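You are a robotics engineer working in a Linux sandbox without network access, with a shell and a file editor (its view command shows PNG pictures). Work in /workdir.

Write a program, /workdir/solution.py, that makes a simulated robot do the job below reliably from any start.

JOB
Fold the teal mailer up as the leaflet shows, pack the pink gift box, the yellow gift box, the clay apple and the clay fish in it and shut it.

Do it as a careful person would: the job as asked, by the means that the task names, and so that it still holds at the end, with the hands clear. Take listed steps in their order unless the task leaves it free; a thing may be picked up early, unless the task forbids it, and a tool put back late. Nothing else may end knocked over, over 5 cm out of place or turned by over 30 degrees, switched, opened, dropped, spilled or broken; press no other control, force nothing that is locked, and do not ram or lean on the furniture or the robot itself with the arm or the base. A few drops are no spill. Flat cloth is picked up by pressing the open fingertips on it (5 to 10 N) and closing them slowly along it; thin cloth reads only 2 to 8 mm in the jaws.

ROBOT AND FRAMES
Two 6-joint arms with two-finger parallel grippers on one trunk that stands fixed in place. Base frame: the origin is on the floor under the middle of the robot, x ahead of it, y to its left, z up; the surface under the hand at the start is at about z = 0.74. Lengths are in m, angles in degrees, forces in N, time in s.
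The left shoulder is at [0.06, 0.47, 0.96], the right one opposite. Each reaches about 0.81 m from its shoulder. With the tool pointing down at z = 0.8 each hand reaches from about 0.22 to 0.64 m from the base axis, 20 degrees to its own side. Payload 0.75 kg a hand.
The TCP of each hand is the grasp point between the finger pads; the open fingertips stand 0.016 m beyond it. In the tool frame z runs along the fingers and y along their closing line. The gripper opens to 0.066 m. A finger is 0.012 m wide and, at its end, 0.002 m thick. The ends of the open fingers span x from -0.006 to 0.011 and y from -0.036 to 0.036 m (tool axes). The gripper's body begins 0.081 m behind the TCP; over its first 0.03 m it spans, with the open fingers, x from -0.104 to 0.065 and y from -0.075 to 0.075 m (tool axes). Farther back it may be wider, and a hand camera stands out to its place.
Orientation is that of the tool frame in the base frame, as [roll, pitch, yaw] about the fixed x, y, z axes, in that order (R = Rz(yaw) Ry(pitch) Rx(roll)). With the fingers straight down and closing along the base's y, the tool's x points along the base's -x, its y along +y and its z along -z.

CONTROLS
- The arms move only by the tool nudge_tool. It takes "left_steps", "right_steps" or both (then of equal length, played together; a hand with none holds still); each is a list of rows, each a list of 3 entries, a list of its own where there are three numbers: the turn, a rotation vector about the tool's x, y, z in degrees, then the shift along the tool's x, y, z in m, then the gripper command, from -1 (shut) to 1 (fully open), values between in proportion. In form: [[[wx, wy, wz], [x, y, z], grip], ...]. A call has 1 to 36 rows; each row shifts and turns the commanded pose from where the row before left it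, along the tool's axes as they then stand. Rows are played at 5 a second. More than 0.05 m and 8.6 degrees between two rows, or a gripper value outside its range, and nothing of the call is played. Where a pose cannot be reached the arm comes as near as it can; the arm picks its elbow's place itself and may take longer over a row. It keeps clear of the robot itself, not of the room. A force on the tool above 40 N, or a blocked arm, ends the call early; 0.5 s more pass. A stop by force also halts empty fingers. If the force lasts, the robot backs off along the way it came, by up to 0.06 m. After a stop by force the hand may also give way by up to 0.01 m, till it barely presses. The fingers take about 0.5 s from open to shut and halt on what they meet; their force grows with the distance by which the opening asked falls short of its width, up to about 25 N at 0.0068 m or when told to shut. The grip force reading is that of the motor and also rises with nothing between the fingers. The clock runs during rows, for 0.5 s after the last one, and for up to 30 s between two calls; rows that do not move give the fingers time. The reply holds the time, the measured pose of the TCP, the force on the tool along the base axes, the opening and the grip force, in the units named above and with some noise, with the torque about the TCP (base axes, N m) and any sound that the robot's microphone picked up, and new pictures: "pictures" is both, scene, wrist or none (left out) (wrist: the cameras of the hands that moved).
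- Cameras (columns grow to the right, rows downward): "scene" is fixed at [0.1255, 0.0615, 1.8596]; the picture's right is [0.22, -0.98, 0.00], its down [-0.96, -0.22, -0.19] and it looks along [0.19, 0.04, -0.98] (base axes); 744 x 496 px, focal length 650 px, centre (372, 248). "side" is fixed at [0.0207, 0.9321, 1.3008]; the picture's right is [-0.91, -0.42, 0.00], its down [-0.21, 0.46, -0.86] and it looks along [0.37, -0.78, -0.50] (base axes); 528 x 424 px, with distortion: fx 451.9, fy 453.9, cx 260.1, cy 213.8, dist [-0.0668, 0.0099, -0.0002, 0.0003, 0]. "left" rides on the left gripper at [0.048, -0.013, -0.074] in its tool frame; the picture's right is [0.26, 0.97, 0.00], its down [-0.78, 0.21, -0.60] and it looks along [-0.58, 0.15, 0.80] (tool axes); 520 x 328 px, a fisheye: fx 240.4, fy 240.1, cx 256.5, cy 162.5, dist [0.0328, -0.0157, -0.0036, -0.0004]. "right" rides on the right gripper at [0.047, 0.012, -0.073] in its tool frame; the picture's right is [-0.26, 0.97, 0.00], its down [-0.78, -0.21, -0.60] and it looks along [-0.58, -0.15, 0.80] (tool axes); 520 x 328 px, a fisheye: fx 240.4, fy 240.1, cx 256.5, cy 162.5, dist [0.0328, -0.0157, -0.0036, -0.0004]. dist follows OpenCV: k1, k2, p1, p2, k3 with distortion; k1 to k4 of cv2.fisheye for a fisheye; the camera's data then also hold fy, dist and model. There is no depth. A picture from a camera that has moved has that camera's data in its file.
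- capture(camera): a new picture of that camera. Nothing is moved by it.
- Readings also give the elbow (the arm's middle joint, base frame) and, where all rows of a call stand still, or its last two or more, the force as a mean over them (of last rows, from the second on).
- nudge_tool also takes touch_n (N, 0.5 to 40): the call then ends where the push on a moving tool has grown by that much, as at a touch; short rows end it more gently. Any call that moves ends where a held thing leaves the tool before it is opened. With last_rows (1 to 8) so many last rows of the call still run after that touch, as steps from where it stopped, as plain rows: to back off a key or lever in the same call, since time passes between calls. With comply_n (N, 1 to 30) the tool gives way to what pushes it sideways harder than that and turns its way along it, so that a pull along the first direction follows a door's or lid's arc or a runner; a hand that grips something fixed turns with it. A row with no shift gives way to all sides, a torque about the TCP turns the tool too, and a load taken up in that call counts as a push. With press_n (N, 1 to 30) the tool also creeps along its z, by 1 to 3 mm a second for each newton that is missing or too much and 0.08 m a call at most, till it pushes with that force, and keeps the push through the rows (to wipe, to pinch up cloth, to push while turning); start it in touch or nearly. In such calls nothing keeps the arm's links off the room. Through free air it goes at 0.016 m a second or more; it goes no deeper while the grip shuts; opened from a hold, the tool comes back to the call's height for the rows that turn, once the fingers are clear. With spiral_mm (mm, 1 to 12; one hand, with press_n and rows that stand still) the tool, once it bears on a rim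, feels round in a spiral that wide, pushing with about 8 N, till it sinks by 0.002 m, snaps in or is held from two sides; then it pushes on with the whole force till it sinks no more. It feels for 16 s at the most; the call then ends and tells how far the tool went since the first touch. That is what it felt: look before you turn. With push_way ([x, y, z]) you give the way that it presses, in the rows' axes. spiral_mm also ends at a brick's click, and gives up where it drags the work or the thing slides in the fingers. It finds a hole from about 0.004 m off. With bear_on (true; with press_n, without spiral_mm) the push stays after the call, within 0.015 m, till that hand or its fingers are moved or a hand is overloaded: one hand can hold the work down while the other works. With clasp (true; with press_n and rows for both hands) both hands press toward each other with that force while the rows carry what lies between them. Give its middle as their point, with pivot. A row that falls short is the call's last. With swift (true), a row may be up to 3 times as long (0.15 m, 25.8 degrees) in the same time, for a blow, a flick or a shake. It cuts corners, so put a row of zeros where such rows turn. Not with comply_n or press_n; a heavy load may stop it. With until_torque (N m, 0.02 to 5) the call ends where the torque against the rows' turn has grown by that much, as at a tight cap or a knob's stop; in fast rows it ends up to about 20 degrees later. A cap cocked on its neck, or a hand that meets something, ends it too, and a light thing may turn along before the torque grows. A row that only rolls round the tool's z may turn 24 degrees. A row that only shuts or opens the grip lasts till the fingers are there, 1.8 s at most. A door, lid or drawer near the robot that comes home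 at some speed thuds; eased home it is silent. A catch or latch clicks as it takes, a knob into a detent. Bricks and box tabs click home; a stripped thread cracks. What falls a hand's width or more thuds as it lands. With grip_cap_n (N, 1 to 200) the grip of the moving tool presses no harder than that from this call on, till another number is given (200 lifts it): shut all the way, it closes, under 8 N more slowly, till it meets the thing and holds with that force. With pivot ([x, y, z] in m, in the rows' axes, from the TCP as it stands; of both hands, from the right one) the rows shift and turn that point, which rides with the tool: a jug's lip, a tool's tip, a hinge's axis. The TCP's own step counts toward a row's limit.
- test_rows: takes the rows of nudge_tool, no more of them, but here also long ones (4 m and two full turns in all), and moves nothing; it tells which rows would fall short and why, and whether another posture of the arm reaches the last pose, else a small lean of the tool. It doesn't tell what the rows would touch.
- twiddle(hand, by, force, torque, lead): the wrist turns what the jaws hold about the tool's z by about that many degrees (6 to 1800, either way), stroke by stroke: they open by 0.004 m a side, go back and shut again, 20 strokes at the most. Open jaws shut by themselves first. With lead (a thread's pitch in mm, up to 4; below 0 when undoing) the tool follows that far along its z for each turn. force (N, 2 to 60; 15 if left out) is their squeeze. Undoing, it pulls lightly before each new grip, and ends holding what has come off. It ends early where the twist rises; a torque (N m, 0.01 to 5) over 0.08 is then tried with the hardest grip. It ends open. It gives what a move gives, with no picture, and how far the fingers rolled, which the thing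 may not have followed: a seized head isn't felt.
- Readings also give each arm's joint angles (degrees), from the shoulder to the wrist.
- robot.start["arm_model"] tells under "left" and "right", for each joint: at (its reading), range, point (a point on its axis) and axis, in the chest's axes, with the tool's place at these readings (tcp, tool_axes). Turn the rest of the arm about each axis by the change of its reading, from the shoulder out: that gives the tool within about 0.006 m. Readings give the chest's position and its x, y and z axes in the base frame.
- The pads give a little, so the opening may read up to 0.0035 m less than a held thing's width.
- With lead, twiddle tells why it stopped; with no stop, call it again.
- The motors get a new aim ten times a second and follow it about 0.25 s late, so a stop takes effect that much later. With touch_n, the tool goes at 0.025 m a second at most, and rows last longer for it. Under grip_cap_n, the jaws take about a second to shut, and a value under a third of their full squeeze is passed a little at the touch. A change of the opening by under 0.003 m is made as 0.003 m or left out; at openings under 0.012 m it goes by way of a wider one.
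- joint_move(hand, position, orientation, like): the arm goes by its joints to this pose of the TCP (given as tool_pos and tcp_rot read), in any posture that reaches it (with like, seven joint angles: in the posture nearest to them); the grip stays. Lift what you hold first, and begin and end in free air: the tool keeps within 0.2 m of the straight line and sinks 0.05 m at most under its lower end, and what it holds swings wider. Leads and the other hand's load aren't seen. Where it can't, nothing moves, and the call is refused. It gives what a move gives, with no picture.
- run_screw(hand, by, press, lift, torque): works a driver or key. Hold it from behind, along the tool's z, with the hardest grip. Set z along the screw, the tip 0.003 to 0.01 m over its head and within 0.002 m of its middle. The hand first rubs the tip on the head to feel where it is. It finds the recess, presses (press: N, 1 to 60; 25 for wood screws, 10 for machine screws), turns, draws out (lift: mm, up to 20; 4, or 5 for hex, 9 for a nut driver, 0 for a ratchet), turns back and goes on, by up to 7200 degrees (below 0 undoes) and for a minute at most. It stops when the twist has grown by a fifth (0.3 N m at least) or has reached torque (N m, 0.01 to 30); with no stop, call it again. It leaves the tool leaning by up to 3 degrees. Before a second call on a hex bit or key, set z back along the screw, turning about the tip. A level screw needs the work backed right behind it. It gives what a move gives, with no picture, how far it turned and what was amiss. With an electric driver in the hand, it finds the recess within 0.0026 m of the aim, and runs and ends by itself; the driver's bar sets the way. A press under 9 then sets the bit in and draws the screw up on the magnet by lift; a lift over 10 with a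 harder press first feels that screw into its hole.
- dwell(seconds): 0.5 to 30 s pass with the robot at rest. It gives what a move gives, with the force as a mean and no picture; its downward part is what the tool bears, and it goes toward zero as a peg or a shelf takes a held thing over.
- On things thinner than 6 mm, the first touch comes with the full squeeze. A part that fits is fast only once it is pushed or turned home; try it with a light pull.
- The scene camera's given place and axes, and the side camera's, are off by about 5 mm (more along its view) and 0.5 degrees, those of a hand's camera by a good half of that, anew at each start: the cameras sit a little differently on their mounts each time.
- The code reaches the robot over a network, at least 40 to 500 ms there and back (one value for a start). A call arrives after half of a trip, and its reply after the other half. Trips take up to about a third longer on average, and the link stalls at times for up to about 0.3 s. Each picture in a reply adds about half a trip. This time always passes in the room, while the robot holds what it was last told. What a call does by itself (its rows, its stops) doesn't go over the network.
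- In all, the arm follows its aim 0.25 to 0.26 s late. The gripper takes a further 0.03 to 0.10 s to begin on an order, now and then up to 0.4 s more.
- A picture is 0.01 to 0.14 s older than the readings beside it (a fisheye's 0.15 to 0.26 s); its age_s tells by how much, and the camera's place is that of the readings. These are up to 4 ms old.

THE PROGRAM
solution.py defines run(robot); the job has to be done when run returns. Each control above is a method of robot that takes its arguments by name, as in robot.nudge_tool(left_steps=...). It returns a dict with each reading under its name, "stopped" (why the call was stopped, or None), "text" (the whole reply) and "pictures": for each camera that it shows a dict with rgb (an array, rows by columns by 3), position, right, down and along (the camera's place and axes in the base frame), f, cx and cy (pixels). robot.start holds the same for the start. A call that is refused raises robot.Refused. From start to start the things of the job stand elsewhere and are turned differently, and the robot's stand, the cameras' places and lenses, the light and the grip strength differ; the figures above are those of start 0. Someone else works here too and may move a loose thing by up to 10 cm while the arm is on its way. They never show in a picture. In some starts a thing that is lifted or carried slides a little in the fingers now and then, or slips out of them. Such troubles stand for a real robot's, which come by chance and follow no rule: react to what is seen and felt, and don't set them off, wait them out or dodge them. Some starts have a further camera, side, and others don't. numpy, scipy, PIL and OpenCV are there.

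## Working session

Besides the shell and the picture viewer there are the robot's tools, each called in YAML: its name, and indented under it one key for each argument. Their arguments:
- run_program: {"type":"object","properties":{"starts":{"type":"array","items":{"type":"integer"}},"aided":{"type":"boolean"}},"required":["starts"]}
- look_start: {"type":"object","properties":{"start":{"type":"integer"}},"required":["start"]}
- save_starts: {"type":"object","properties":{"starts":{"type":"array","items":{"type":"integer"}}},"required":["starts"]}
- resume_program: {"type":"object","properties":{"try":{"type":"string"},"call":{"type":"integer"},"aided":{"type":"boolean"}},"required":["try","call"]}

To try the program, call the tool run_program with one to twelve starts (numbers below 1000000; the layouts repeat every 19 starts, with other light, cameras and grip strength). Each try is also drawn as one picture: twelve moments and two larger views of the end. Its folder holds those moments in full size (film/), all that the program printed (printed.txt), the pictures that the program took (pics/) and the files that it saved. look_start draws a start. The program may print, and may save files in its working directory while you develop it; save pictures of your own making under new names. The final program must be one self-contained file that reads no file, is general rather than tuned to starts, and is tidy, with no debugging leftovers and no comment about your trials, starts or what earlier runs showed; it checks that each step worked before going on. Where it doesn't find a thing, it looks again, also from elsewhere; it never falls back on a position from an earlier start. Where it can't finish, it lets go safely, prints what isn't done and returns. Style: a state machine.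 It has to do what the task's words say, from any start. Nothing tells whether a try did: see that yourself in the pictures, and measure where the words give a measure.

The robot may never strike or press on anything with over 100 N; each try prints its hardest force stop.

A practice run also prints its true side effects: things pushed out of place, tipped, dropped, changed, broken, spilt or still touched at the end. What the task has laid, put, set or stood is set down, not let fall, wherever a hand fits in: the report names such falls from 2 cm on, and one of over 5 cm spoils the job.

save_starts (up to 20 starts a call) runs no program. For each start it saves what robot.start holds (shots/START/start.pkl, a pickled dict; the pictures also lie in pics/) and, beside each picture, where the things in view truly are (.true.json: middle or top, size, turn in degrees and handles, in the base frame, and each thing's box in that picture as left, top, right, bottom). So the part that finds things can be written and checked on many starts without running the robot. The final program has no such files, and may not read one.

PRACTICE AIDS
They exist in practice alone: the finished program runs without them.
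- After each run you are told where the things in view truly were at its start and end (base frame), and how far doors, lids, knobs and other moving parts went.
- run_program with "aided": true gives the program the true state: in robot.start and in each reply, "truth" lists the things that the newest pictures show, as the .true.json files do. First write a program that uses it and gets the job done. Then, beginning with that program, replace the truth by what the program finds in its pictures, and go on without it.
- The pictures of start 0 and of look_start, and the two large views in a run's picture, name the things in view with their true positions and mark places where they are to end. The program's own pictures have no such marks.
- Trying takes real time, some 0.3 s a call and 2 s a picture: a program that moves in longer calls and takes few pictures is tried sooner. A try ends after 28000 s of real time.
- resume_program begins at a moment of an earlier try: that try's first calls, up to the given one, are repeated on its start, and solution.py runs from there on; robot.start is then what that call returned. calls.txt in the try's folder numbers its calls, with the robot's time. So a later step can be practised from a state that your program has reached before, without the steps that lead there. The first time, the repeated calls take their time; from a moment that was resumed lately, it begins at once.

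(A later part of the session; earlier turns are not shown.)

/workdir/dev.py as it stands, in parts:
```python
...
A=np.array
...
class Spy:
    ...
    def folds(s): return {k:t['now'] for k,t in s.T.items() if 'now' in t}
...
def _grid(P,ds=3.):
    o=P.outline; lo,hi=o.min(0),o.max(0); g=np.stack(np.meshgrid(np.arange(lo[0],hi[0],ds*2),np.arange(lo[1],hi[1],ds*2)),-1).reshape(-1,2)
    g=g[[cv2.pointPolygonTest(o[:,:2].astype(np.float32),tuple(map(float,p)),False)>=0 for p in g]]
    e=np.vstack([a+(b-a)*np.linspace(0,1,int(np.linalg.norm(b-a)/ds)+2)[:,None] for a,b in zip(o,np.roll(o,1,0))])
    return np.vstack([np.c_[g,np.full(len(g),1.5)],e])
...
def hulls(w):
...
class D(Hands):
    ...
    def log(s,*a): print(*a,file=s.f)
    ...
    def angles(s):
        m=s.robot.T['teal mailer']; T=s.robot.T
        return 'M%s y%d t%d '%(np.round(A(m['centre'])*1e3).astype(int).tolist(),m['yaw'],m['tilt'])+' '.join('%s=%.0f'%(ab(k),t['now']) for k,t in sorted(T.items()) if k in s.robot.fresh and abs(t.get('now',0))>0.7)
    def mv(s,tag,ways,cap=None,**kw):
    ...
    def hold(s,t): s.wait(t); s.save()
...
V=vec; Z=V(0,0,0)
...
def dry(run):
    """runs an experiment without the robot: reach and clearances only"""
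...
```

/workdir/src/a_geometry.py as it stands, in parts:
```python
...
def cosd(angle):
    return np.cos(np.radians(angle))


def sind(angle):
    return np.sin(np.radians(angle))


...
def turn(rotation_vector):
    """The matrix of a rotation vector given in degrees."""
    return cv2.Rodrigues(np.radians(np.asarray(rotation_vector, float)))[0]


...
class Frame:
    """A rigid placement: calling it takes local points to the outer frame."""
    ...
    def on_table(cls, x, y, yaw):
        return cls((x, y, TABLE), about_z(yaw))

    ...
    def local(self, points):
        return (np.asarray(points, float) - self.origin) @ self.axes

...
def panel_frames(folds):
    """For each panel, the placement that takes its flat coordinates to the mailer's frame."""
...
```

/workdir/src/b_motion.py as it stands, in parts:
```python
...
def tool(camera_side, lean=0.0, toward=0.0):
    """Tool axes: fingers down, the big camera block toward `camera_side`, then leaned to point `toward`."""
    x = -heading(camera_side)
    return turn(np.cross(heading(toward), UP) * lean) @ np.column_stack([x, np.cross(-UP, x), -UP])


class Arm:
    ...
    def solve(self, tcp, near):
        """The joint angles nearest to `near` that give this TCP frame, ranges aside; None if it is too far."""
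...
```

View /workdir/view/side.png

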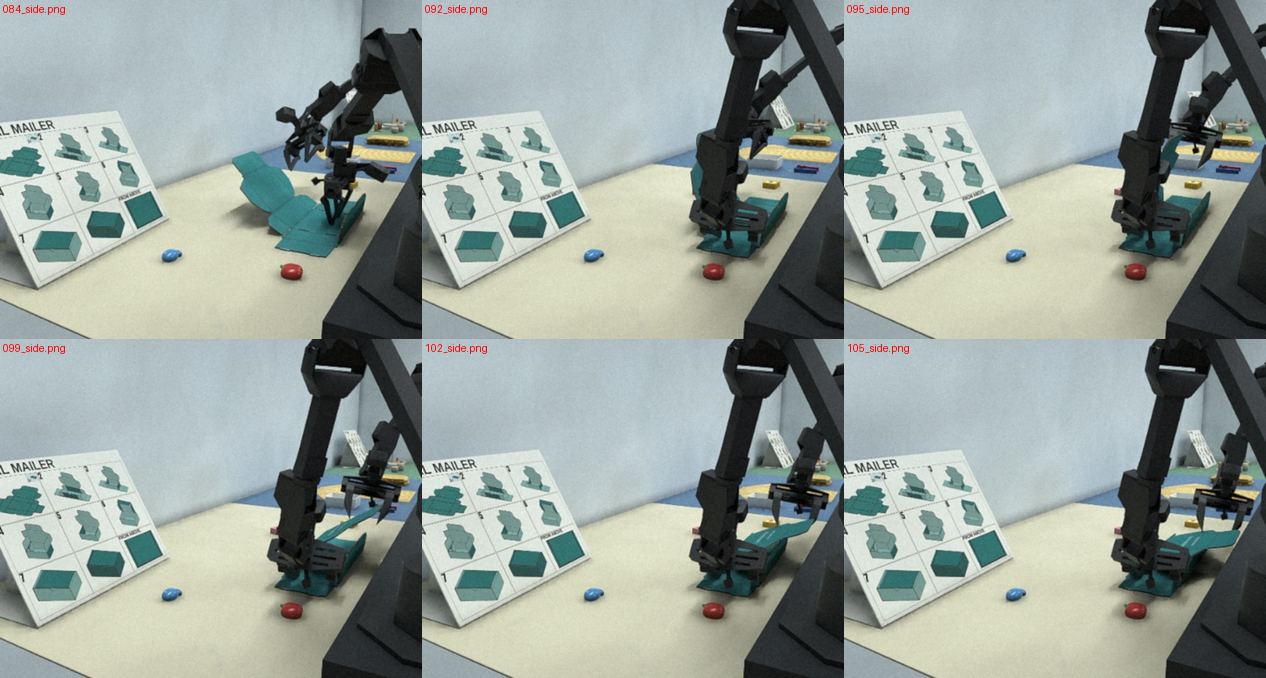

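```bash
cd /workdir
cat > solution.py <<'E'
import sys; sys.path.insert(0,'/workdir')
from dev import *
def run(robot):
    d=D(robot,14,('031',81)); d.re('scene'); d.log(d.angles()); d.v['fo']={'front':82,'lid':10,'back':84}
    def M(s,R): m=np.diag([s,1,1]); return m@R@np.diag([1,s,1])
    d.mv('up',{-1:[Way(V(-138,-12,30),push=Z),Way(V(-190,-20,140))]})
    for s in(1,-1):
        S=V(s,1,1)
        def ear(e,a,z=16,push=0,r=44):
            along=V(cosd(a),-e*sind(a),0); n=V(sind(a),e*cosd(a),0)
            az=np.interp(a,[0,140],[200,145] if e>0 else [155,190])
            return Way(S*(V(90,61*e,z)+along*r+n*5),M(s,tool(az+90,38,az)),SHUT,-S*n*push)
        d.mv('a',{-s:[Way(S*V(-35,-20,130),M(s,tool(270)),OPEN)],s:[ear(1,-12,150,r=100)]},by_joints=True)
        d.mv('dn',{-s:[Way(S*V(-35,-20,20)),Way(S*V(-35,-20,3),push=V(0,0,-20))],s:[ear(1,-12,60,r=70),ear(1,-12)]},step=20); d.chk()
        for e in(1,-1):
            nm='%s %s ear'%(SIDES[s],ENDS[e])
            if e<0: d.mv('go',{s:[ear(e,-12,90),ear(e,-12)]},step=25); d.chk()
            for A_ in((0,20,40),(60,80),(100,120),(135,148)):
                d.mv('ear%d'%A_[-1],{s:[ear(e,a,push=2.5) for a in A_]},step=8,cap=SIDES[s] if A_[-1] in(40,148) else None); d.chk({nm:min(143,A_[-1])})
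            d.hold(8)
            d.mv('back',{s:[ear(e,a) for a in(120,95,70)]+[ear(e,60,90,r=60)]},step=15,cap=SIDES[s]); d.chk({nm:84})
        d.mv('up',{-s:[Way(S*V(-35,-20,130),push=Z),Way(S*V(-150,-20,150))],s:[Way(S*V(170,-20,150))]},cap='scene'); d.re()
if __name__=='__main__': dry(run)
E
python3 solution.py | cut -c1-210 | sed 's/fin.1\/B:-\?0//g; s/fin.1\/table:3//g'
```

```text
M[333, 8, 741] y-89 t0 
up
a
dn
      R: fin-1/rbe:0 fin+1/rbe:3 rail/rw:4  L:      q [29, 42, 94, 52, 51, 152] [60, 44, 82, 0, 54, -119]
ear40
      R: fin-1/rbe:-2 fin+1/rbe:1 rail/rw:1  L:      q [34, 34, 111, 70, 35, 150] [60, 44, 82, 0, 54, -119]
ear80
      R: fin+1/rbe:1 fin-1/rbe:1  L:      q [43, 32, 117, 93, 22, 146] [60, 44, 82, 0, 54, -119]
ear120
      R: fin-1/rbe:2 fin+1/rbe:2 fish/rw:3  L:      q [51, 33, 115, 124, 10, 136] [60, 44, 82, 0, 54, -119]
ear148
      R: fish/rw:-3 fin-1/rbe:-2 fin+1/rbe:-1 rail/rfe:0  L:      q [54, 35, 111, 157, 4, 111] [60, 44, 82, 0, 54, -119]
back
      R:   L:      q [38, 19, 119, 64, 31, 167] [60, 44, 82, 0, 54, -119]
go
      R: fin-1/rfe:-0 fin+1/rfe:4  L:      q [57, 23, 139, 165, 20, 98] [60, 44, 82, 0, 54, -119]
ear40
      R: fin-1/rfe:-1 fin+1/rfe:1  L:      q [47, 26, 131, 123, 21, 121] [60, 44, 82, 0, 54, -119]
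ear80
      R: fin-1/rfe:1 fin+1/rfe:3  L:      q [45, 30, 122, 95, 24, 140] [60, 44, 82, 0, 54, -119]
ear120
      R: fin+1/rfe:1 fin-1/rfe:1  L:      q [46, 34, 113, 78, 29, 151] [60, 44, 82, 0, 54, -119]
ear148
      R: fin-1/rfe:-3 fin+1/rfe:-2  L:      q [48, 35, 110, 73, 31, 153] [60, 44, 82, 0, 54, -119]
back
      R:   L:      q [43, 16, 125, 72, 24, 167] [60, 44, 82, 0, 54, -119]
upTraceback (most recent call last):
  File "/workdir/solution.py", line 23, in <module>
    if __name__=='__main__': dry(run)
                             ~~~^^^^^
  File "/workdir/dev.py", line 119, in dry
    run(DryBot())
    ~~~^^^^^^^^^^
  File "/workdir/solution.py", line 22, in run
    d.mv('up',{-s:[Way(S*V(-35,-20,130),push=Z),Way(S*V(-150,-20,150))],s:[Way(S*V(170,-20,150))]},cap='scene'); d.re()
    ~~~~^^^^^^^^^^^^^^^^^^^^^^^^^^^^^^^^^^^^^^^^^^^^^^^^^^^^^^^^^^^^^^^^^^^^^^^^^^^^^^^^^^^^^^^^^^^^^^^^^^^^^^^
  File "/workdir/dev.py", line 118, in <lambda>
    D.mv=lambda s,tag,ways,cap=None,**kw:(print(tag),s.move(s.F,ways,**kw))[1]
                                                     ~~~~~~^^^^^^^^^^^^^^^
  File "/workdir/src/b_motion.py", line 160, in move
    rows = self.trace(frame, ways, step, swing, by_joints)
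  File "/workdir/src/b_motion.py", line 142, in trace
    raise Trouble(f"the {arm.name} hand cannot reach {end.origin.round()}")
dev.Trouble: the right hand cannot reach [ 316. -162.  890.]
```

```bash
cd /workdir && cat > opt.py <<'E'
"""offline search for hand orientations with room to spare"""
from dev import *
from scipy.optimize import differential_evolution
ST=pickle.load(open('/workdir/shots/14/start.pkl','rb')); ARM={s:Arm(s,ST) for s in SIDES}
G5={k:_g[::1] for k,_g in ((k,__import__('dev')._grid(P,4.)) for k,P in PANELS.items())}
_C={}
def cloud(folds,touch=()):
    key=(tuple(sorted(folds.items())),tuple(touch))
    if key not in _C:
        F=panel_frames(folds); _C[key]=(np.vstack([F[n](G5[n]) for n in PANELS if n not in touch]),np.vstack([F[n](G5[n]) for n in touch]) if touch else None)
    return _C[key]
_E={}
def eqs(w):
    w=round(w)
    if w not in _E:
        H=hulls(w); E=[np.unique(e.round(4),axis=0) for e,_ in H.values()]
        _E[w]=(list(H),np.vstack(E),np.cumsum([0]+[len(e) for e in E[:-1]]),[p for _,p in H.values()])
    return _E[w]
def dist(pose,w,P):
    names,E,idx,_=eqs(w); L=pose.local(P); L=L[(np.abs(L[:,0]+20)<125)&(np.abs(L[:,1])<110)&(L[:,2]<35)]
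    if not len(L): return np.full(len(names),35.)
    return np.minimum(np.maximum.reduceat(L@E[:,:3].T+E[:,3],idx,axis=1).min(0),35)
def other_cloud(pose,w): return pose(np.vstack(eqs(w)[3]))
def score(M,side,tip,R,w,folds,touch=(),other=None,near=None,room=12,froom=4,show=False,ground=False):
    pose=Frame(tip,R); names,_,_,pts=eqs(w); P,T=cloud(folds,touch); fin=A([n.startswith('fin') for n in names])
    out={}; c=0
    def add(tag,d,need):
        nonlocal c
        for n,x,y in zip(names,d,np.broadcast_to(need,len(names))):
            if x<y: c+=(y-x)**2; out[n+'/'+tag]=round(float(x))
    add('card',dist(pose,w,P)-1.5,np.where(fin,froom,room))
    if T is not None: add('touch',(dist(pose,w,T)-1.5)*np.where(fin,3,1),np.where(fin,-1,room))
    if other is not None: add('hand',dist(pose,w,other),room+3)
    W=[M(pose(p)) for p in pts]
    add('table',A([x[:,2].min()-TABLE for x in W]),np.where(fin,-9 if ground else 1,room))
    add('stand',A([np.maximum(x[:,0]-180,x[:,2]-833).min() for x in W]),room+8)
    q=ARM[side].solve(M@pose@Frame(-TIP),vec(0,0,0,0,90,0) if near is None else near)
    if q is None: return (1e4+np.linalg.norm(M(tip-216*R[:,2])-ARM[side].shoulder)*10,None,'far')
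    m=np.ptp(ARM[side].range,axis=1)/2-np.abs(q-ARM[side].range.mean(1)); c+=(np.maximum(A([10,8,8,18,12,18])-m,0)**2).sum()+max(0,18-abs(q[4]))**2*.5
    if near is not None: c+=(np.maximum(np.abs(q-near)-45,0)**2).sum()*.1
    return c,q,out
def search(fn,bounds,seed=0,it=25,pop=10,reg=None):
    """fn(params)->list of score kwargs"""
    def total(x,show=False):
        t=0; q=None
        for k in fn(x):
            c,q,o=score(near=q,**k); t+=c
            if show: print('   ',round(c),None if q is None else q.round().astype(int).tolist(),o)
        return t+(reg(x) if reg else 0)
    r=differential_evolution(total,bounds,seed=seed,maxiter=it,popsize=pop,polish=False,tol=0.02)
    print('best',r.x.round().astype(int).tolist(),round(r.fun,1)); total(r.x,True); return r.x
E
cat > /tmp/o1.py <<'E'
import sys; sys.path.insert(0,'/workdir')
from opt import *
print(ARM[1].range.tolist())
M=Frame.on_table(335,0,-90); O=other_cloud(Frame(V(-35,-20,3),tool(270)),66)
for e in(1,-1):
    nm='right %s ear'%ENDS[e]
    def fn(x):
        for a in(0,35,70,105,143):
            t=a/143; cam,lean,az=x[:3]*(1-t)+x[3:]*t; along=V(cosd(a),-e*sind(a),0); n=V(sind(a),e*cosd(a),0)
            yield dict(M=M,side=1,tip=V(90,61*e,16)+along*44+n*8,R=tool(cam,lean,az),w=0,folds={'front':84,'back':84,'lid':8,nm:a,**({'right back ear':84} if e<0 else{})},touch=(nm,),other=O)
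    for seed in(0,1): search(fn,[(40,300),(10,50),(110,250)]*2,seed,reg=lambda x:.002*((x[:3]-x[3:])**2).sum())
E
time python3 /tmp/o1.py
```

```text
[[-175.0, 175.0], [-104.0, 70.0], [2.0, 178.0], [-175.0, 175.0], [-105.0, 126.0], [-175.0, 175.0]]
best [156, 45, 191, 89, 50, 167] 14.7
    0 [26, 40, 103, 69, 48, -93] {}
    0 [29, 37, 112, 81, 42, -90] {}
    0 [34, 35, 118, 96, 38, -87] {}
    0 [39, 36, 119, 110, 34, -81] {}
    5 [43, 37, 116, 122, 30, -72] {'d405/card': 10, 'mount/card': 11}
best [148, 45, 196, 87, 49, 167] 11.0
    2 [26, 41, 100, 64, 50, -80] {'fin+1/touch': -2}
    0 [29, 38, 110, 77, 44, -78] {}
    0 [33, 36, 117, 92, 38, -77] {}
    0 [39, 36, 118, 108, 34, -74] {}
    0 [43, 37, 116, 122, 30, -69] {'rail/card': 12}
best [133, 50, 177, 148, 45, 164] 134.6
    131 [41, 30, 138, 125, 42, -123] {'fin+1/touch': -5, 'fin-1/touch': -11, 'rail/stand': 16, 'fish/stand': 19}
    0 [39, 30, 135, 123, 39, -125] {}
    0 [41, 31, 130, 124, 34, -128] {}
    0 [46, 32, 126, 128, 29, -132] {}
    3 [52, 32, 123, 138, 24, -141] {'fin+1/card': 2}
best [215, 49, 211, 158, 49, 170] 100.5
    82 [34, 35, 120, 73, 52, -153] {'fin+1/touch': -2, 'fin-1/touch': -10}
    9 [33, 35, 121, 81, 49, -148] {'fin-1/touch': -4}
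    0 [35, 35, 121, 91, 44, -143] {}
    0 [40, 35, 121, 107, 37, -141] {'rail/card': 11}
    0 [49, 34, 123, 132, 31, -146] {'fish/card': 12}
real	0m33.268s
user	0m33.419s
sys	0m0.036s
```

```bash
cd /workdir && cat > /tmp/o1.py <<'E'
import sys; sys.path.insert(0,'/workdir')
from opt import *
M=Frame.on_table(365,0,-90); O=other_cloud(Frame(V(-35,-20,3),tool(270)),66)
for e in(1,-1):
    nm='right %s ear'%ENDS[e]
    def fn(x):
        for a in(0,35,70,105,143):
            t=a/143; cam,lean,az=x[:3]*(1-t)+x[3:]*t; along=V(cosd(a),-e*sind(a),0); n=V(sind(a),e*cosd(a),0)
            yield dict(M=M,side=1,tip=V(90,61*e,16)+along*44+n*8,R=tool(cam,lean,az),w=0,folds={'front':84,'back':84,'lid':8,nm:a,**({'right back ear':84} if e<0 else{})},touch=(nm,),other=O,room=15)
    for seed in((0,) if e>0 else(0,1,2)): search(fn,[(40,300),(10,50),(110,250)]*2,seed,reg=lambda x:.002*((x[:3]-x[3:])**2).sum(),it=40)
E
time python3 /tmp/o1.py
```

```text
best [151, 45, 195, 88, 50, 168] 29.9
    0 [25, 45, 93, 60, 53, -78] {'fin+1/touch': -1}
    0 [27, 40, 104, 71, 46, -76] {}
    0 [31, 38, 110, 85, 40, -72] {}
    1 [36, 38, 112, 99, 35, -68] {'rail/card': 14}
    20 [39, 40, 110, 111, 31, -61] {'rail/card': 13, 'd405/card': 13, 'mount/card': 12, 'fish/card': 14}
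best [124, 50, 157, 152, 42, 167] 2.6
    1 [47, 29, 140, -25, -40, 39] {'fin-1/touch': -2, 'fish/stand': 23}
    0 [42, 30, 134, -37, -34, 42] {}
    0 [42, 31, 127, -49, -29, 48] {}
    0 [44, 32, 121, -60, -24, 54] {}
    0 [48, 33, 116, -70, -20, 61] {}
best [124, 50, 157, 148, 41, 169] 2.4
    1 [47, 29, 140, -24, -40, 39] {'fin-1/touch': -2, 'fish/stand': 22}
    0 [42, 30, 134, -38, -34, 44] {}
    0 [41, 31, 127, -51, -29, 52] {}
    0 [44, 33, 120, -64, -24, 61] {'d405/card': 15}
    0 [47, 33, 115, -75, -21, 70] {'fin+1/card': 4}
best [124, 50, 157, 150, 42, 168] 2.3
    1 [47, 29, 140, -25, -40, 39] {'fin-1/touch': -2, 'rail/stand': 23, 'fish/stand': 23}
    0 [42, 30, 135, -37, -35, 42] {}
    0 [42, 31, 127, -49, -29, 49] {}
    0 [44, 33, 121, -60, -24, 56] {}
    0 [48, 33, 116, -70, -21, 63] {}
real	0m53.156s
user	0m52.814s
sys	0m0.129s
```

```bash
cd /workdir && cat > /tmp/o2.py <<'E'
import sys; sys.path.insert(0,'/workdir')
from opt import *
M=Frame.on_table(365,0,-90); O=other_cloud(Frame(V(-80,-20,3),tool(270)),66)
base={'front':86,'back':86,'lid':8,**{'%s %s ear'%(a,b):86 for a in('left','right') for b in('front','back')}}
for cam in(90,270):
    def fn(x):
        v=x[0]
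        for k,(th,al) in enumerate(((20,0),(55,0),(90,0),(90,45),(90,90),(90,135),(90,178))):
            lam=np.interp(k,[0,1,2,4,6],[50,x[1],x[2],x[3],0]); beta=np.interp(k,[0,2,4,6],[0,x[4],x[5],x[6]])
            R=turn([beta,0,0])@tool(cam,lam,180); fo=dict(base); fo.update({'right outer':th,'right top':min(al,90),'right inner':max(al-90,0)})
            p=panel_frames(fo)['right inner'](V(199,v,-2.5-(14 if th<30 else 0)))
            w=0 if al<45 else min(66,(97-p[0])/cosd(lam)); y=R[:,1]*np.sign(R[0,1])
            yield dict(M=M,side=1,tip=p+y*w/2,R=R,w=w,folds=fo,touch=('right inner','right outer','right top'),other=O,room=15)
    print(cam); search(fn,[(-12,12),(30,50),(20,45),(5,35),(-10,40),(-10,40),(-10,40)],0,it=20,reg=lambda x:.003*(x[4:]**2).sum())
E
time python3 /tmp/o2.py
```

```text
90
best [-8, 50, 35, 14, 9, 26, 26] 25.2
    0 [19, 33, 127, 91, 46, -63] {}
    5 [27, 21, 127, 89, 41, -51] {'fin+1/touch': -3}
    0 [42, 18, 115, 53, 25, -6] {}
    0 [51, 21, 111, 9, 18, 40] {}
    3 [59, 27, 107, -38, 23, 88] {'fin-1/card': 3, 'd405/card': 14}
    8 [61, 32, 103, -39, 31, 91] {'fin-1/card': 2, 'd405/card': 14, 'rail/hand': 17, 'rail2/hand': 18}
    5 [62, 35, 100, -38, 38, 91] {'fin-1/card': 2, 'd405/card': 15}
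270
best [0, 50, 20, 16, 33, 26, 17] 37.0
    0 [19, 33, 126, 90, 46, 118] {}
    8 [29, 20, 132, 106, 37, 105] {'fin-1/touch': -4}
    9 [57, 17, 119, 123, -16, 103] {}
    0 [57, 21, 112, 137, -19, 90] {}
    0 [57, 27, 108, 144, -20, 86] {}
    7 [58, 33, 102, 153, -30, 78] {'fin+1/card': 1}
    7 [58, 36, 95, 158, -41, 73] {'fin+1/card': 2}
real	0m28.282s
user	0m28.009s
sys	0m0.356s
```

```bash
cd /workdir; ls; wc -l src/*.py dev.py opt.py solution.py; ls runs
```

```text
__pycache__
an1.py
an2.py
an3.py
an4.py
dev.py
dev2.py
hand.py
kin.py
lg
lib.py
opt.py
pics
pv
runs
sheet.py
shots
solution.py
src
start0
view
vis.py
  153 src/a_geometry.py
  198 src/b_motion.py
  125 dev.py
   51 opt.py
   23 solution.py
  550 total
002_start5
003_start5
004_start5
005_start14
005_start5
006_start5
007_start14
008_start14
009_start14
010_start14
011_start14
012_start14
013_start14
014_start14
015_start14
016_start14
017_start14
018_start14
019_start14
020_start14
021_start14
022_start14
023_start14
024_start14
025_start14
026_start14
027_start14
028_start14
029_start14
030_start14
031_start14
```

```bash
cd /workdir; cat src/a_geometry.py src/b_motion.py
```

```text
"""Folds the teal mailer, packs four things into it and shuts it.

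Lengths are in mm, angles in degrees unless said otherwise, forces in N. The mailer's frame lies on the
table under the middle of its base: u runs along the long side to the right, v toward the lid, z up.
"""
from collections import namedtuple

import cv2
import numpy as np
from scipy.ndimage import map_coordinates
from scipy.optimize import least_squares
from scipy.spatial.transform import Rotation

TABLE = 740.0
UP = np.array([0.0, 0.0, 1.0])


class Trouble(Exception):
    """A step did not work and cannot be put right."""


# ---------------------------------------------------------------- geometry

def vec(*values):
    return np.array(values, float)


def unit(v):
    return np.asarray(v, float) / np.linalg.norm(v)


def cosd(angle):
    return np.cos(np.radians(angle))


def sind(angle):
    return np.sin(np.radians(angle))


def wrap(angle, period=360.0):
    return (angle + period / 2) % period - period / 2


def heading(angle):
    return vec(cosd(angle), sind(angle), 0)


def bearing(v):
    return float(np.degrees(np.arctan2(v[1], v[0])))


def turn(rotation_vector):
    """The matrix of a rotation vector given in degrees."""
    return cv2.Rodrigues(np.radians(np.asarray(rotation_vector, float)))[0]


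def turn_vector(matrix):
    return Rotation.from_matrix(matrix).as_rotvec(degrees=True)


def about_y(angle):
    return turn([0, angle, 0])


def about_z(angle):
    return turn([0, 0, angle])


class Frame:
    """A rigid placement: calling it takes local points to the outer frame."""

    def __init__(self, origin=(0, 0, 0), axes=np.eye(3)):
        self.origin, self.axes = np.array(origin, float), np.array(axes, float)

    @classmethod
    def on_table(cls, x, y, yaw):
        return cls((x, y, TABLE), about_z(yaw))

    @property
    def yaw(self):
        return bearing(self.axes[:, 0])

    def __call__(self, points):
        return np.asarray(points, float) @ self.axes.T + self.origin

    def local(self, points):
        return (np.asarray(points, float) - self.origin) @ self.axes

    def __matmul__(self, inner):
        return Frame(self(inner.origin), self.axes @ inner.axes)

    def inverse(self):
        return Frame(self.local([0, 0, 0]), self.axes.T)


# ---------------------------------------------------------------- the mailer

BOARD = 3.0
WALL_HINGE, LID_HINGE, TUCK_HINGE = 59.0, 118.2, 233.2
EAR_HINGE, WING_HINGE = 90.0, 82.0
OUTER_HINGE, TOP_HINGE, INNER_HINGE, INNER_END = 93.2, 152.2, 159.1, 215.7
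EAR_END = 144.0
SIDES = {1: "right", -1: "left"}
ENDS = {-1: "front", 1: "back"}

Panel = namedtuple("Panel", "parent hinge outward outline")


def mailer_panels():
    """The panels of the flat blank, parents first: each turns up about a line through `hinge`."""
    def both_ways(half):
        return half + [(-u, v) for u, v in reversed(half)]

    def panel(parent, hinge, outward, outline, su=1, sv=1):
        flip = vec(su, sv, 1)
        points = np.array([(u, v, BOARD / 2) for u, v in outline]) * flip
        if cv2.contourArea(points[:, :2].astype(np.float32), oriented=True) < 0:
            points = points[::-1]
        return Panel(parent, vec(*hinge, BOARD / 2) * flip, vec(*outward, 0) * flip, points)

    panels = {"base": panel(None, (0, 0), (0, 0), both_ways([(OUTER_HINGE, -WALL_HINGE), (OUTER_HINGE, WALL_HINGE)]))}
    for end, name in ENDS.items():
        top = 117.5 if end < 0 else LID_HINGE
        panels[name] = panel("base", (0, WALL_HINGE), (0, 1), both_ways([(90, WALL_HINGE), (90, top)]), sv=end)
    panels["lid"] = panel("back", (0, LID_HINGE), (0, 1), both_ways([(82.5, LID_HINGE), (82.5, TUCK_HINGE)]))
    panels["tuck"] = panel("lid", (0, TUCK_HINGE), (0, 1),
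                           both_ways([(77, TUCK_HINGE), (77, 266), (75, 275), (67, 283.5), (57, 285.8)]))
    for s, side in SIDES.items():
        for end, name in ENDS.items():
            panels[f"{side} {name} ear"] = panel(name, (EAR_HINGE, 0), (1, 0), [
                (90, 62), (EAR_END, 64), (EAR_END, 99.5), (120, 113.5), (90, 116)], s, end)
        panels[f"{side} outer"] = panel("base", (OUTER_HINGE, 0), (1, 0), [
            (OUTER_HINGE, -60), (TOP_HINGE, -60), (TOP_HINGE, 60), (OUTER_HINGE, 60)], s)
        panels[f"{side} top"] = panel(f"{side} outer", (TOP_HINGE, 0), (1, 0), [
            (TOP_HINGE, -56), (INNER_HINGE, -56), (INNER_HINGE, 56), (TOP_HINGE, 56)], s)
        panels[f"{side} inner"] = panel(f"{side} top", (INNER_HINGE, 0), (1, 0), [
            (INNER_HINGE, -56), (INNER_END, -53), (INNER_END, 53), (INNER_HINGE, 56)], s)
        panels[f"{side} wing"] = panel("lid", (WING_HINGE, 0), (1, 0), [
            (82, 121), (102, 129.7), (114, 140.6), (124, 155.4), (132, 169.6), (132, 208.6), (82, 225.7)], s)
    return panels


PANELS = mailer_panels()


def panel_frames(folds):
    """For each panel, the placement that takes its flat coordinates to the mailer's frame."""
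    frames = {"base": Frame()}
    for name, panel in PANELS.items():
        if panel.parent:
            axes = turn(np.cross(panel.outward, UP) * folds.get(name, 0.0))
            frames[name] = frames[panel.parent] @ Frame(panel.hinge - axes @ panel.hinge, axes)
    return frames
# ---------------------------------------------------------------- arms

TIP = vec(2.5, 0, 16)                    # the middle of the fingertips, from the TCP
FULL_OPENING = 66.0
OPEN, SHUT = 1.0, -1.0
JOINTS = [0, 1, 3, 4, 5, 6]              # the readings that belong to real joints
PLAY = vec(0.07, 0.8, 0.33, 0.35, 0.35, 0.22)       # how far friction holds a joint behind its aim
SAG = vec(0, 0.3, 0.05, 0, 0.12, 0.1)               # how far a joint rests from its aim
STIFFNESS = vec(72, 270, 260, 90, 150, 10) * 1000  # N mm per radian

Way = namedtuple("Way", "tip axes grip push", defaults=(None, None, None, None))
Way.__doc__ = "A pose of the fingertips, a grip and the force to press with; None keeps what was."


def opening(width):
    return 2 * width / FULL_OPENING - 1


def tool(camera_side, lean=0.0, toward=0.0):
    """Tool axes: fingers down, the big camera block toward `camera_side`, then leaned to point `toward`."""
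    x = -heading(camera_side)
    return turn(np.cross(heading(toward), UP) * lean) @ np.column_stack([x, np.cross(-UP, x), -UP])


class Arm:
    """One arm: its kinematics, what its readings are off by, and what it was last told."""

    def __init__(self, side, start):
        self.side, self.name = side, SIDES[side]
        model = start["arm_model"][self.name]
        points = np.array(model["point"])[JOINTS] * 1000 + np.array(start["chest position"]) * 1000
        self.shoulder = points[1].round(0)
        self.upper_arm, self.forearm, self.hand = vec(60, 0, 300), 300.0, 200.0
        self.range = np.array(model["range"], float)[JOINTS]
        self.offsets = np.zeros(6)
        self.grip, self.push = OPEN, np.zeros(3)
        self.read(start)
        self.resume()

    def chain(self, q):
        """The TCP's frame, and a point on and the direction of each joint's axis."""
        s = self.side
        waist = about_z(s * q[0])
        upper = waist @ about_y(q[1])
        fore = upper @ about_y(q[2])
        rolled = fore @ about_z(s * q[3])
        axes = rolled @ about_y(q[4]) @ about_z(s * q[5])
        elbow = self.shoulder + upper @ self.upper_arm
        wrist = elbow + fore[:, 2] * self.forearm
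        points = np.array([self.shoulder, self.shoulder, elbow, wrist, wrist, wrist])
        lines = np.array([s * UP, waist[:, 1], waist[:, 1], s * fore[:, 2], rolled[:, 1], s * axes[:, 2]])
        return Frame(wrist + axes[:, 2] * self.hand, axes), points, lines

    def tip_at(self, q):
        return self.chain(q)[0] @ Frame(TIP)

    def solve(self, tcp, near):
        """The joint angles nearest to `near` that give this TCP frame, ranges aside; None if it is too far."""
        reach = tcp.origin - tcp.axes[:, 2] * self.hand - self.shoulder
        span, upper = np.linalg.norm(reach), np.linalg.norm(self.upper_arm)
        if span >= upper + self.forearm:
            return None
        slope = bearing([reach[2], np.hypot(*reach[:2])])
        bends = [np.degrees(np.arccos((a * a + span * span - b * b) / (2 * a * span)))
                 for a, b in ((upper, self.forearm), (self.forearm, upper))]
        q1 = slope - bends[0] - bearing(self.upper_arm[::-2])
        q2 = slope + bends[1] - q1
        w = (about_z(bearing(reach)) @ about_y(q1 + q2)).T @ tcp.axes
        roll, spin = self.side * bearing(w[:, 2]), self.side * bearing([-w[2, 0], w[2, 1]])
        pitch = np.degrees(np.arccos(np.clip(w[2, 2], -1, 1)))
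        options = [vec(self.side * bearing(reach), q1, q2, wrap(roll + k), sign * pitch, wrap(spin + k))
                   for k, sign in ((0, 1), (180, -1))]
        return min(options, key=lambda q: np.abs(q - near)[3:5].sum())

    def joints_for(self, tip, axes, near):
        """The true joint angles for a pose of the fingertips; None if the arm cannot take it."""
        q = self.solve(Frame(tip - axes @ TIP, axes), near)
        if q is None or np.any(np.abs(q - self.offsets - self.range.mean(1)) > np.ptp(self.range, axis=1) / 2 - 1.5):
            return None
        return q

    def read(self, reply):
        axes = Rotation.from_euler("xyz", reply[self.name + "_tcp_rot"], degrees=True).as_matrix()
        self.reading = Frame(np.array(reply[self.name + "_tool_pos"]) * 1000, axes)
        self.joints = np.array(reply[self.name + "_joint angles"])[JOINTS]
        if abs(self.joints[4]) > 10:
            finer = self.solve(self.reading, self.joints)
            if finer is not None and np.abs(finer - self.joints).max() < 1:
                self.joints = finer
        self.force = np.array(reply[self.name + "_force"])
        self.width = reply[self.name + "_grip_width"] * 1000

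    def resume(self):
        """Carries on from where the arm stands, as the robot does after a stop."""
        self.command, self.aim, self.push = self.reading, self.joints + self.offsets, np.zeros(3)

    @property
    def pose(self):
        """Where the fingertips truly are."""
        return self.tip_at(self.joints + self.offsets)

    @property
    def goal(self):
        """Where the fingertips are meant to be."""
        return self.tip_at(self.aim)

    def command_for(self, q, moving, push):
        """The TCP frame to ask for so that the soft joints come to `q` and the tips press with `push`."""
        tcp, points, lines = self.chain(q)
        give = np.degrees(np.cross(lines, tcp(TIP) - points) @ push / STIFFNESS)
        asked = np.clip(q - self.offsets - SAG + PLAY * moving + give, self.range[:, 0] + 0.2, self.range[:, 1] - 0.2)
        return self.chain(asked)[0]


class Hands:
    """Moves both arms along fingertip paths and takes the pictures."""

    def __init__(self, robot):
        self.robot = robot
        self.arms = {side: Arm(side, robot.start) for side in SIDES}
        self.reply = robot.start

    def take(self, reply):
        self.reply = reply
        for arm in self.arms.values():
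            arm.read(reply)

    def trace(self, frame, ways, step=30.0, swing=7.0, by_joints=False):
        """Rows of (joint angles, grip, push) for each side, the ways of both sides played together."""
        rows = {side: [(self.arms[side].aim, self.arms[side].grip, self.arms[side].push)] for side in ways}
        for i in range(max(map(len, ways.values()))):
            legs, count = {}, 1
            for side, path in ways.items():
                arm, way = self.arms[side], path[i] if i < len(path) else Way()
                q, grip, push = rows[side][-1]
                start = arm.tip_at(q)
                end = Frame(start.origin if way.tip is None else frame(way.tip),
                            start.axes if way.axes is None else frame.axes @ way.axes)
                twist = turn_vector(start.axes.T @ end.axes)
                last = arm.joints_for(end.origin, end.axes, vec(0, 0, 0, 0, 90, 0) if by_joints else q)
                if last is None:
                    raise Trouble(f"the {arm.name} hand cannot reach {end.origin.round()}")
                angle = np.abs(last - q)[3:].sum() if by_joints else np.linalg.norm(twist)
                count = max(count, int(np.ceil(max(np.linalg.norm(end.origin - start.origin) / step, angle / swing))))
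                legs[side] = (q, last, start, end, twist, grip, grip if way.grip is None else way.grip,
                              push, push if way.push is None else frame.axes @ way.push)
            for side, (q, last, start, end, twist, grip0, grip1, push0, push1) in legs.items():
                for t in np.arange(1, count + 1) / count:
                    tip = start.origin + (end.origin - start.origin) * t
                    arm = self.arms[side]
                    now = q + (last - q) * t if by_joints else \
                        arm.joints_for(tip, start.axes @ turn(twist * t), rows[side][-1][0])
                    if now is None or np.abs(now - rows[side][-1][0]).max() > 60:
                        raise Trouble(f"the {arm.name} hand cannot pass {tip.round()}")
                    rows[side].append((now, grip0 + (grip1 - grip0) * t, push0 + (push1 - push0) * t))
        return rows

    def move(self, frame, ways, step=30.0, swing=7.0, by_joints=False, **options):
        """Plays paths given in `frame` as {side: [Way, ...]}; returns whether they ran to their end."""
        rows = self.trace(frame, ways, step, swing, by_joints)
        commands = {}
        for side, path in rows.items():
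            arm, moving = self.arms[side], np.zeros(6)
            commands[side] = []
            for (before, _, _), (q, grip, push) in zip(path, path[1:] + path[-1:]):
                moving = np.clip(moving + (q - before) / 0.15, -1, 1)
                commands[side].append((arm.command_for(q, moving, push), grip))
            commands[side].append((arm.command_for(q, 0, push), grip))
            arm.aim, arm.grip, arm.push = path[-1]
        return self.play(commands, **options)

    def play(self, commands, **options):
        """Sends TCP frames as rows, split where a row would be too long and into calls of 36 rows."""
        steps = {side: [] for side in commands}
        at = {side: self.arms[side].command for side in commands}
        for targets in zip(*commands.values()):
            legs = {side: (at[side], frame, turn_vector(at[side].axes.T @ frame.axes), grip)
                    for side, (frame, grip) in zip(commands, targets)}
            parts = 1 + int(max(max(np.linalg.norm(b.origin - a.origin) / 48, np.linalg.norm(twist) / 8.3)
                                for a, b, twist, _ in legs.values()))
            for side, (a, b, twist, grip) in legs.items():
                for k in range(parts):
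                    shift = (b.origin - a.origin) @ a.axes @ turn(twist * k / parts) / parts / 1000
                    steps[side].append([(twist / parts).tolist(), shift.tolist(), float(grip)])
                at[side] = b
        for first in range(0, len(next(iter(steps.values()))), 36):
            rows = {SIDES[side] + "_steps": path[first:first + 36] for side, path in steps.items()}
            self.take(self.robot.nudge_tool(**rows, **options))
            if self.reply["stopped"] or "out of reach" in self.reply["text"]:
                for side in commands:
                    self.arms[side].resume()
                return False
        for side in commands:
            self.arms[side].command = at[side]
        return True

    def wait(self, seconds):
        self.take(self.robot.dwell(seconds=seconds))
```

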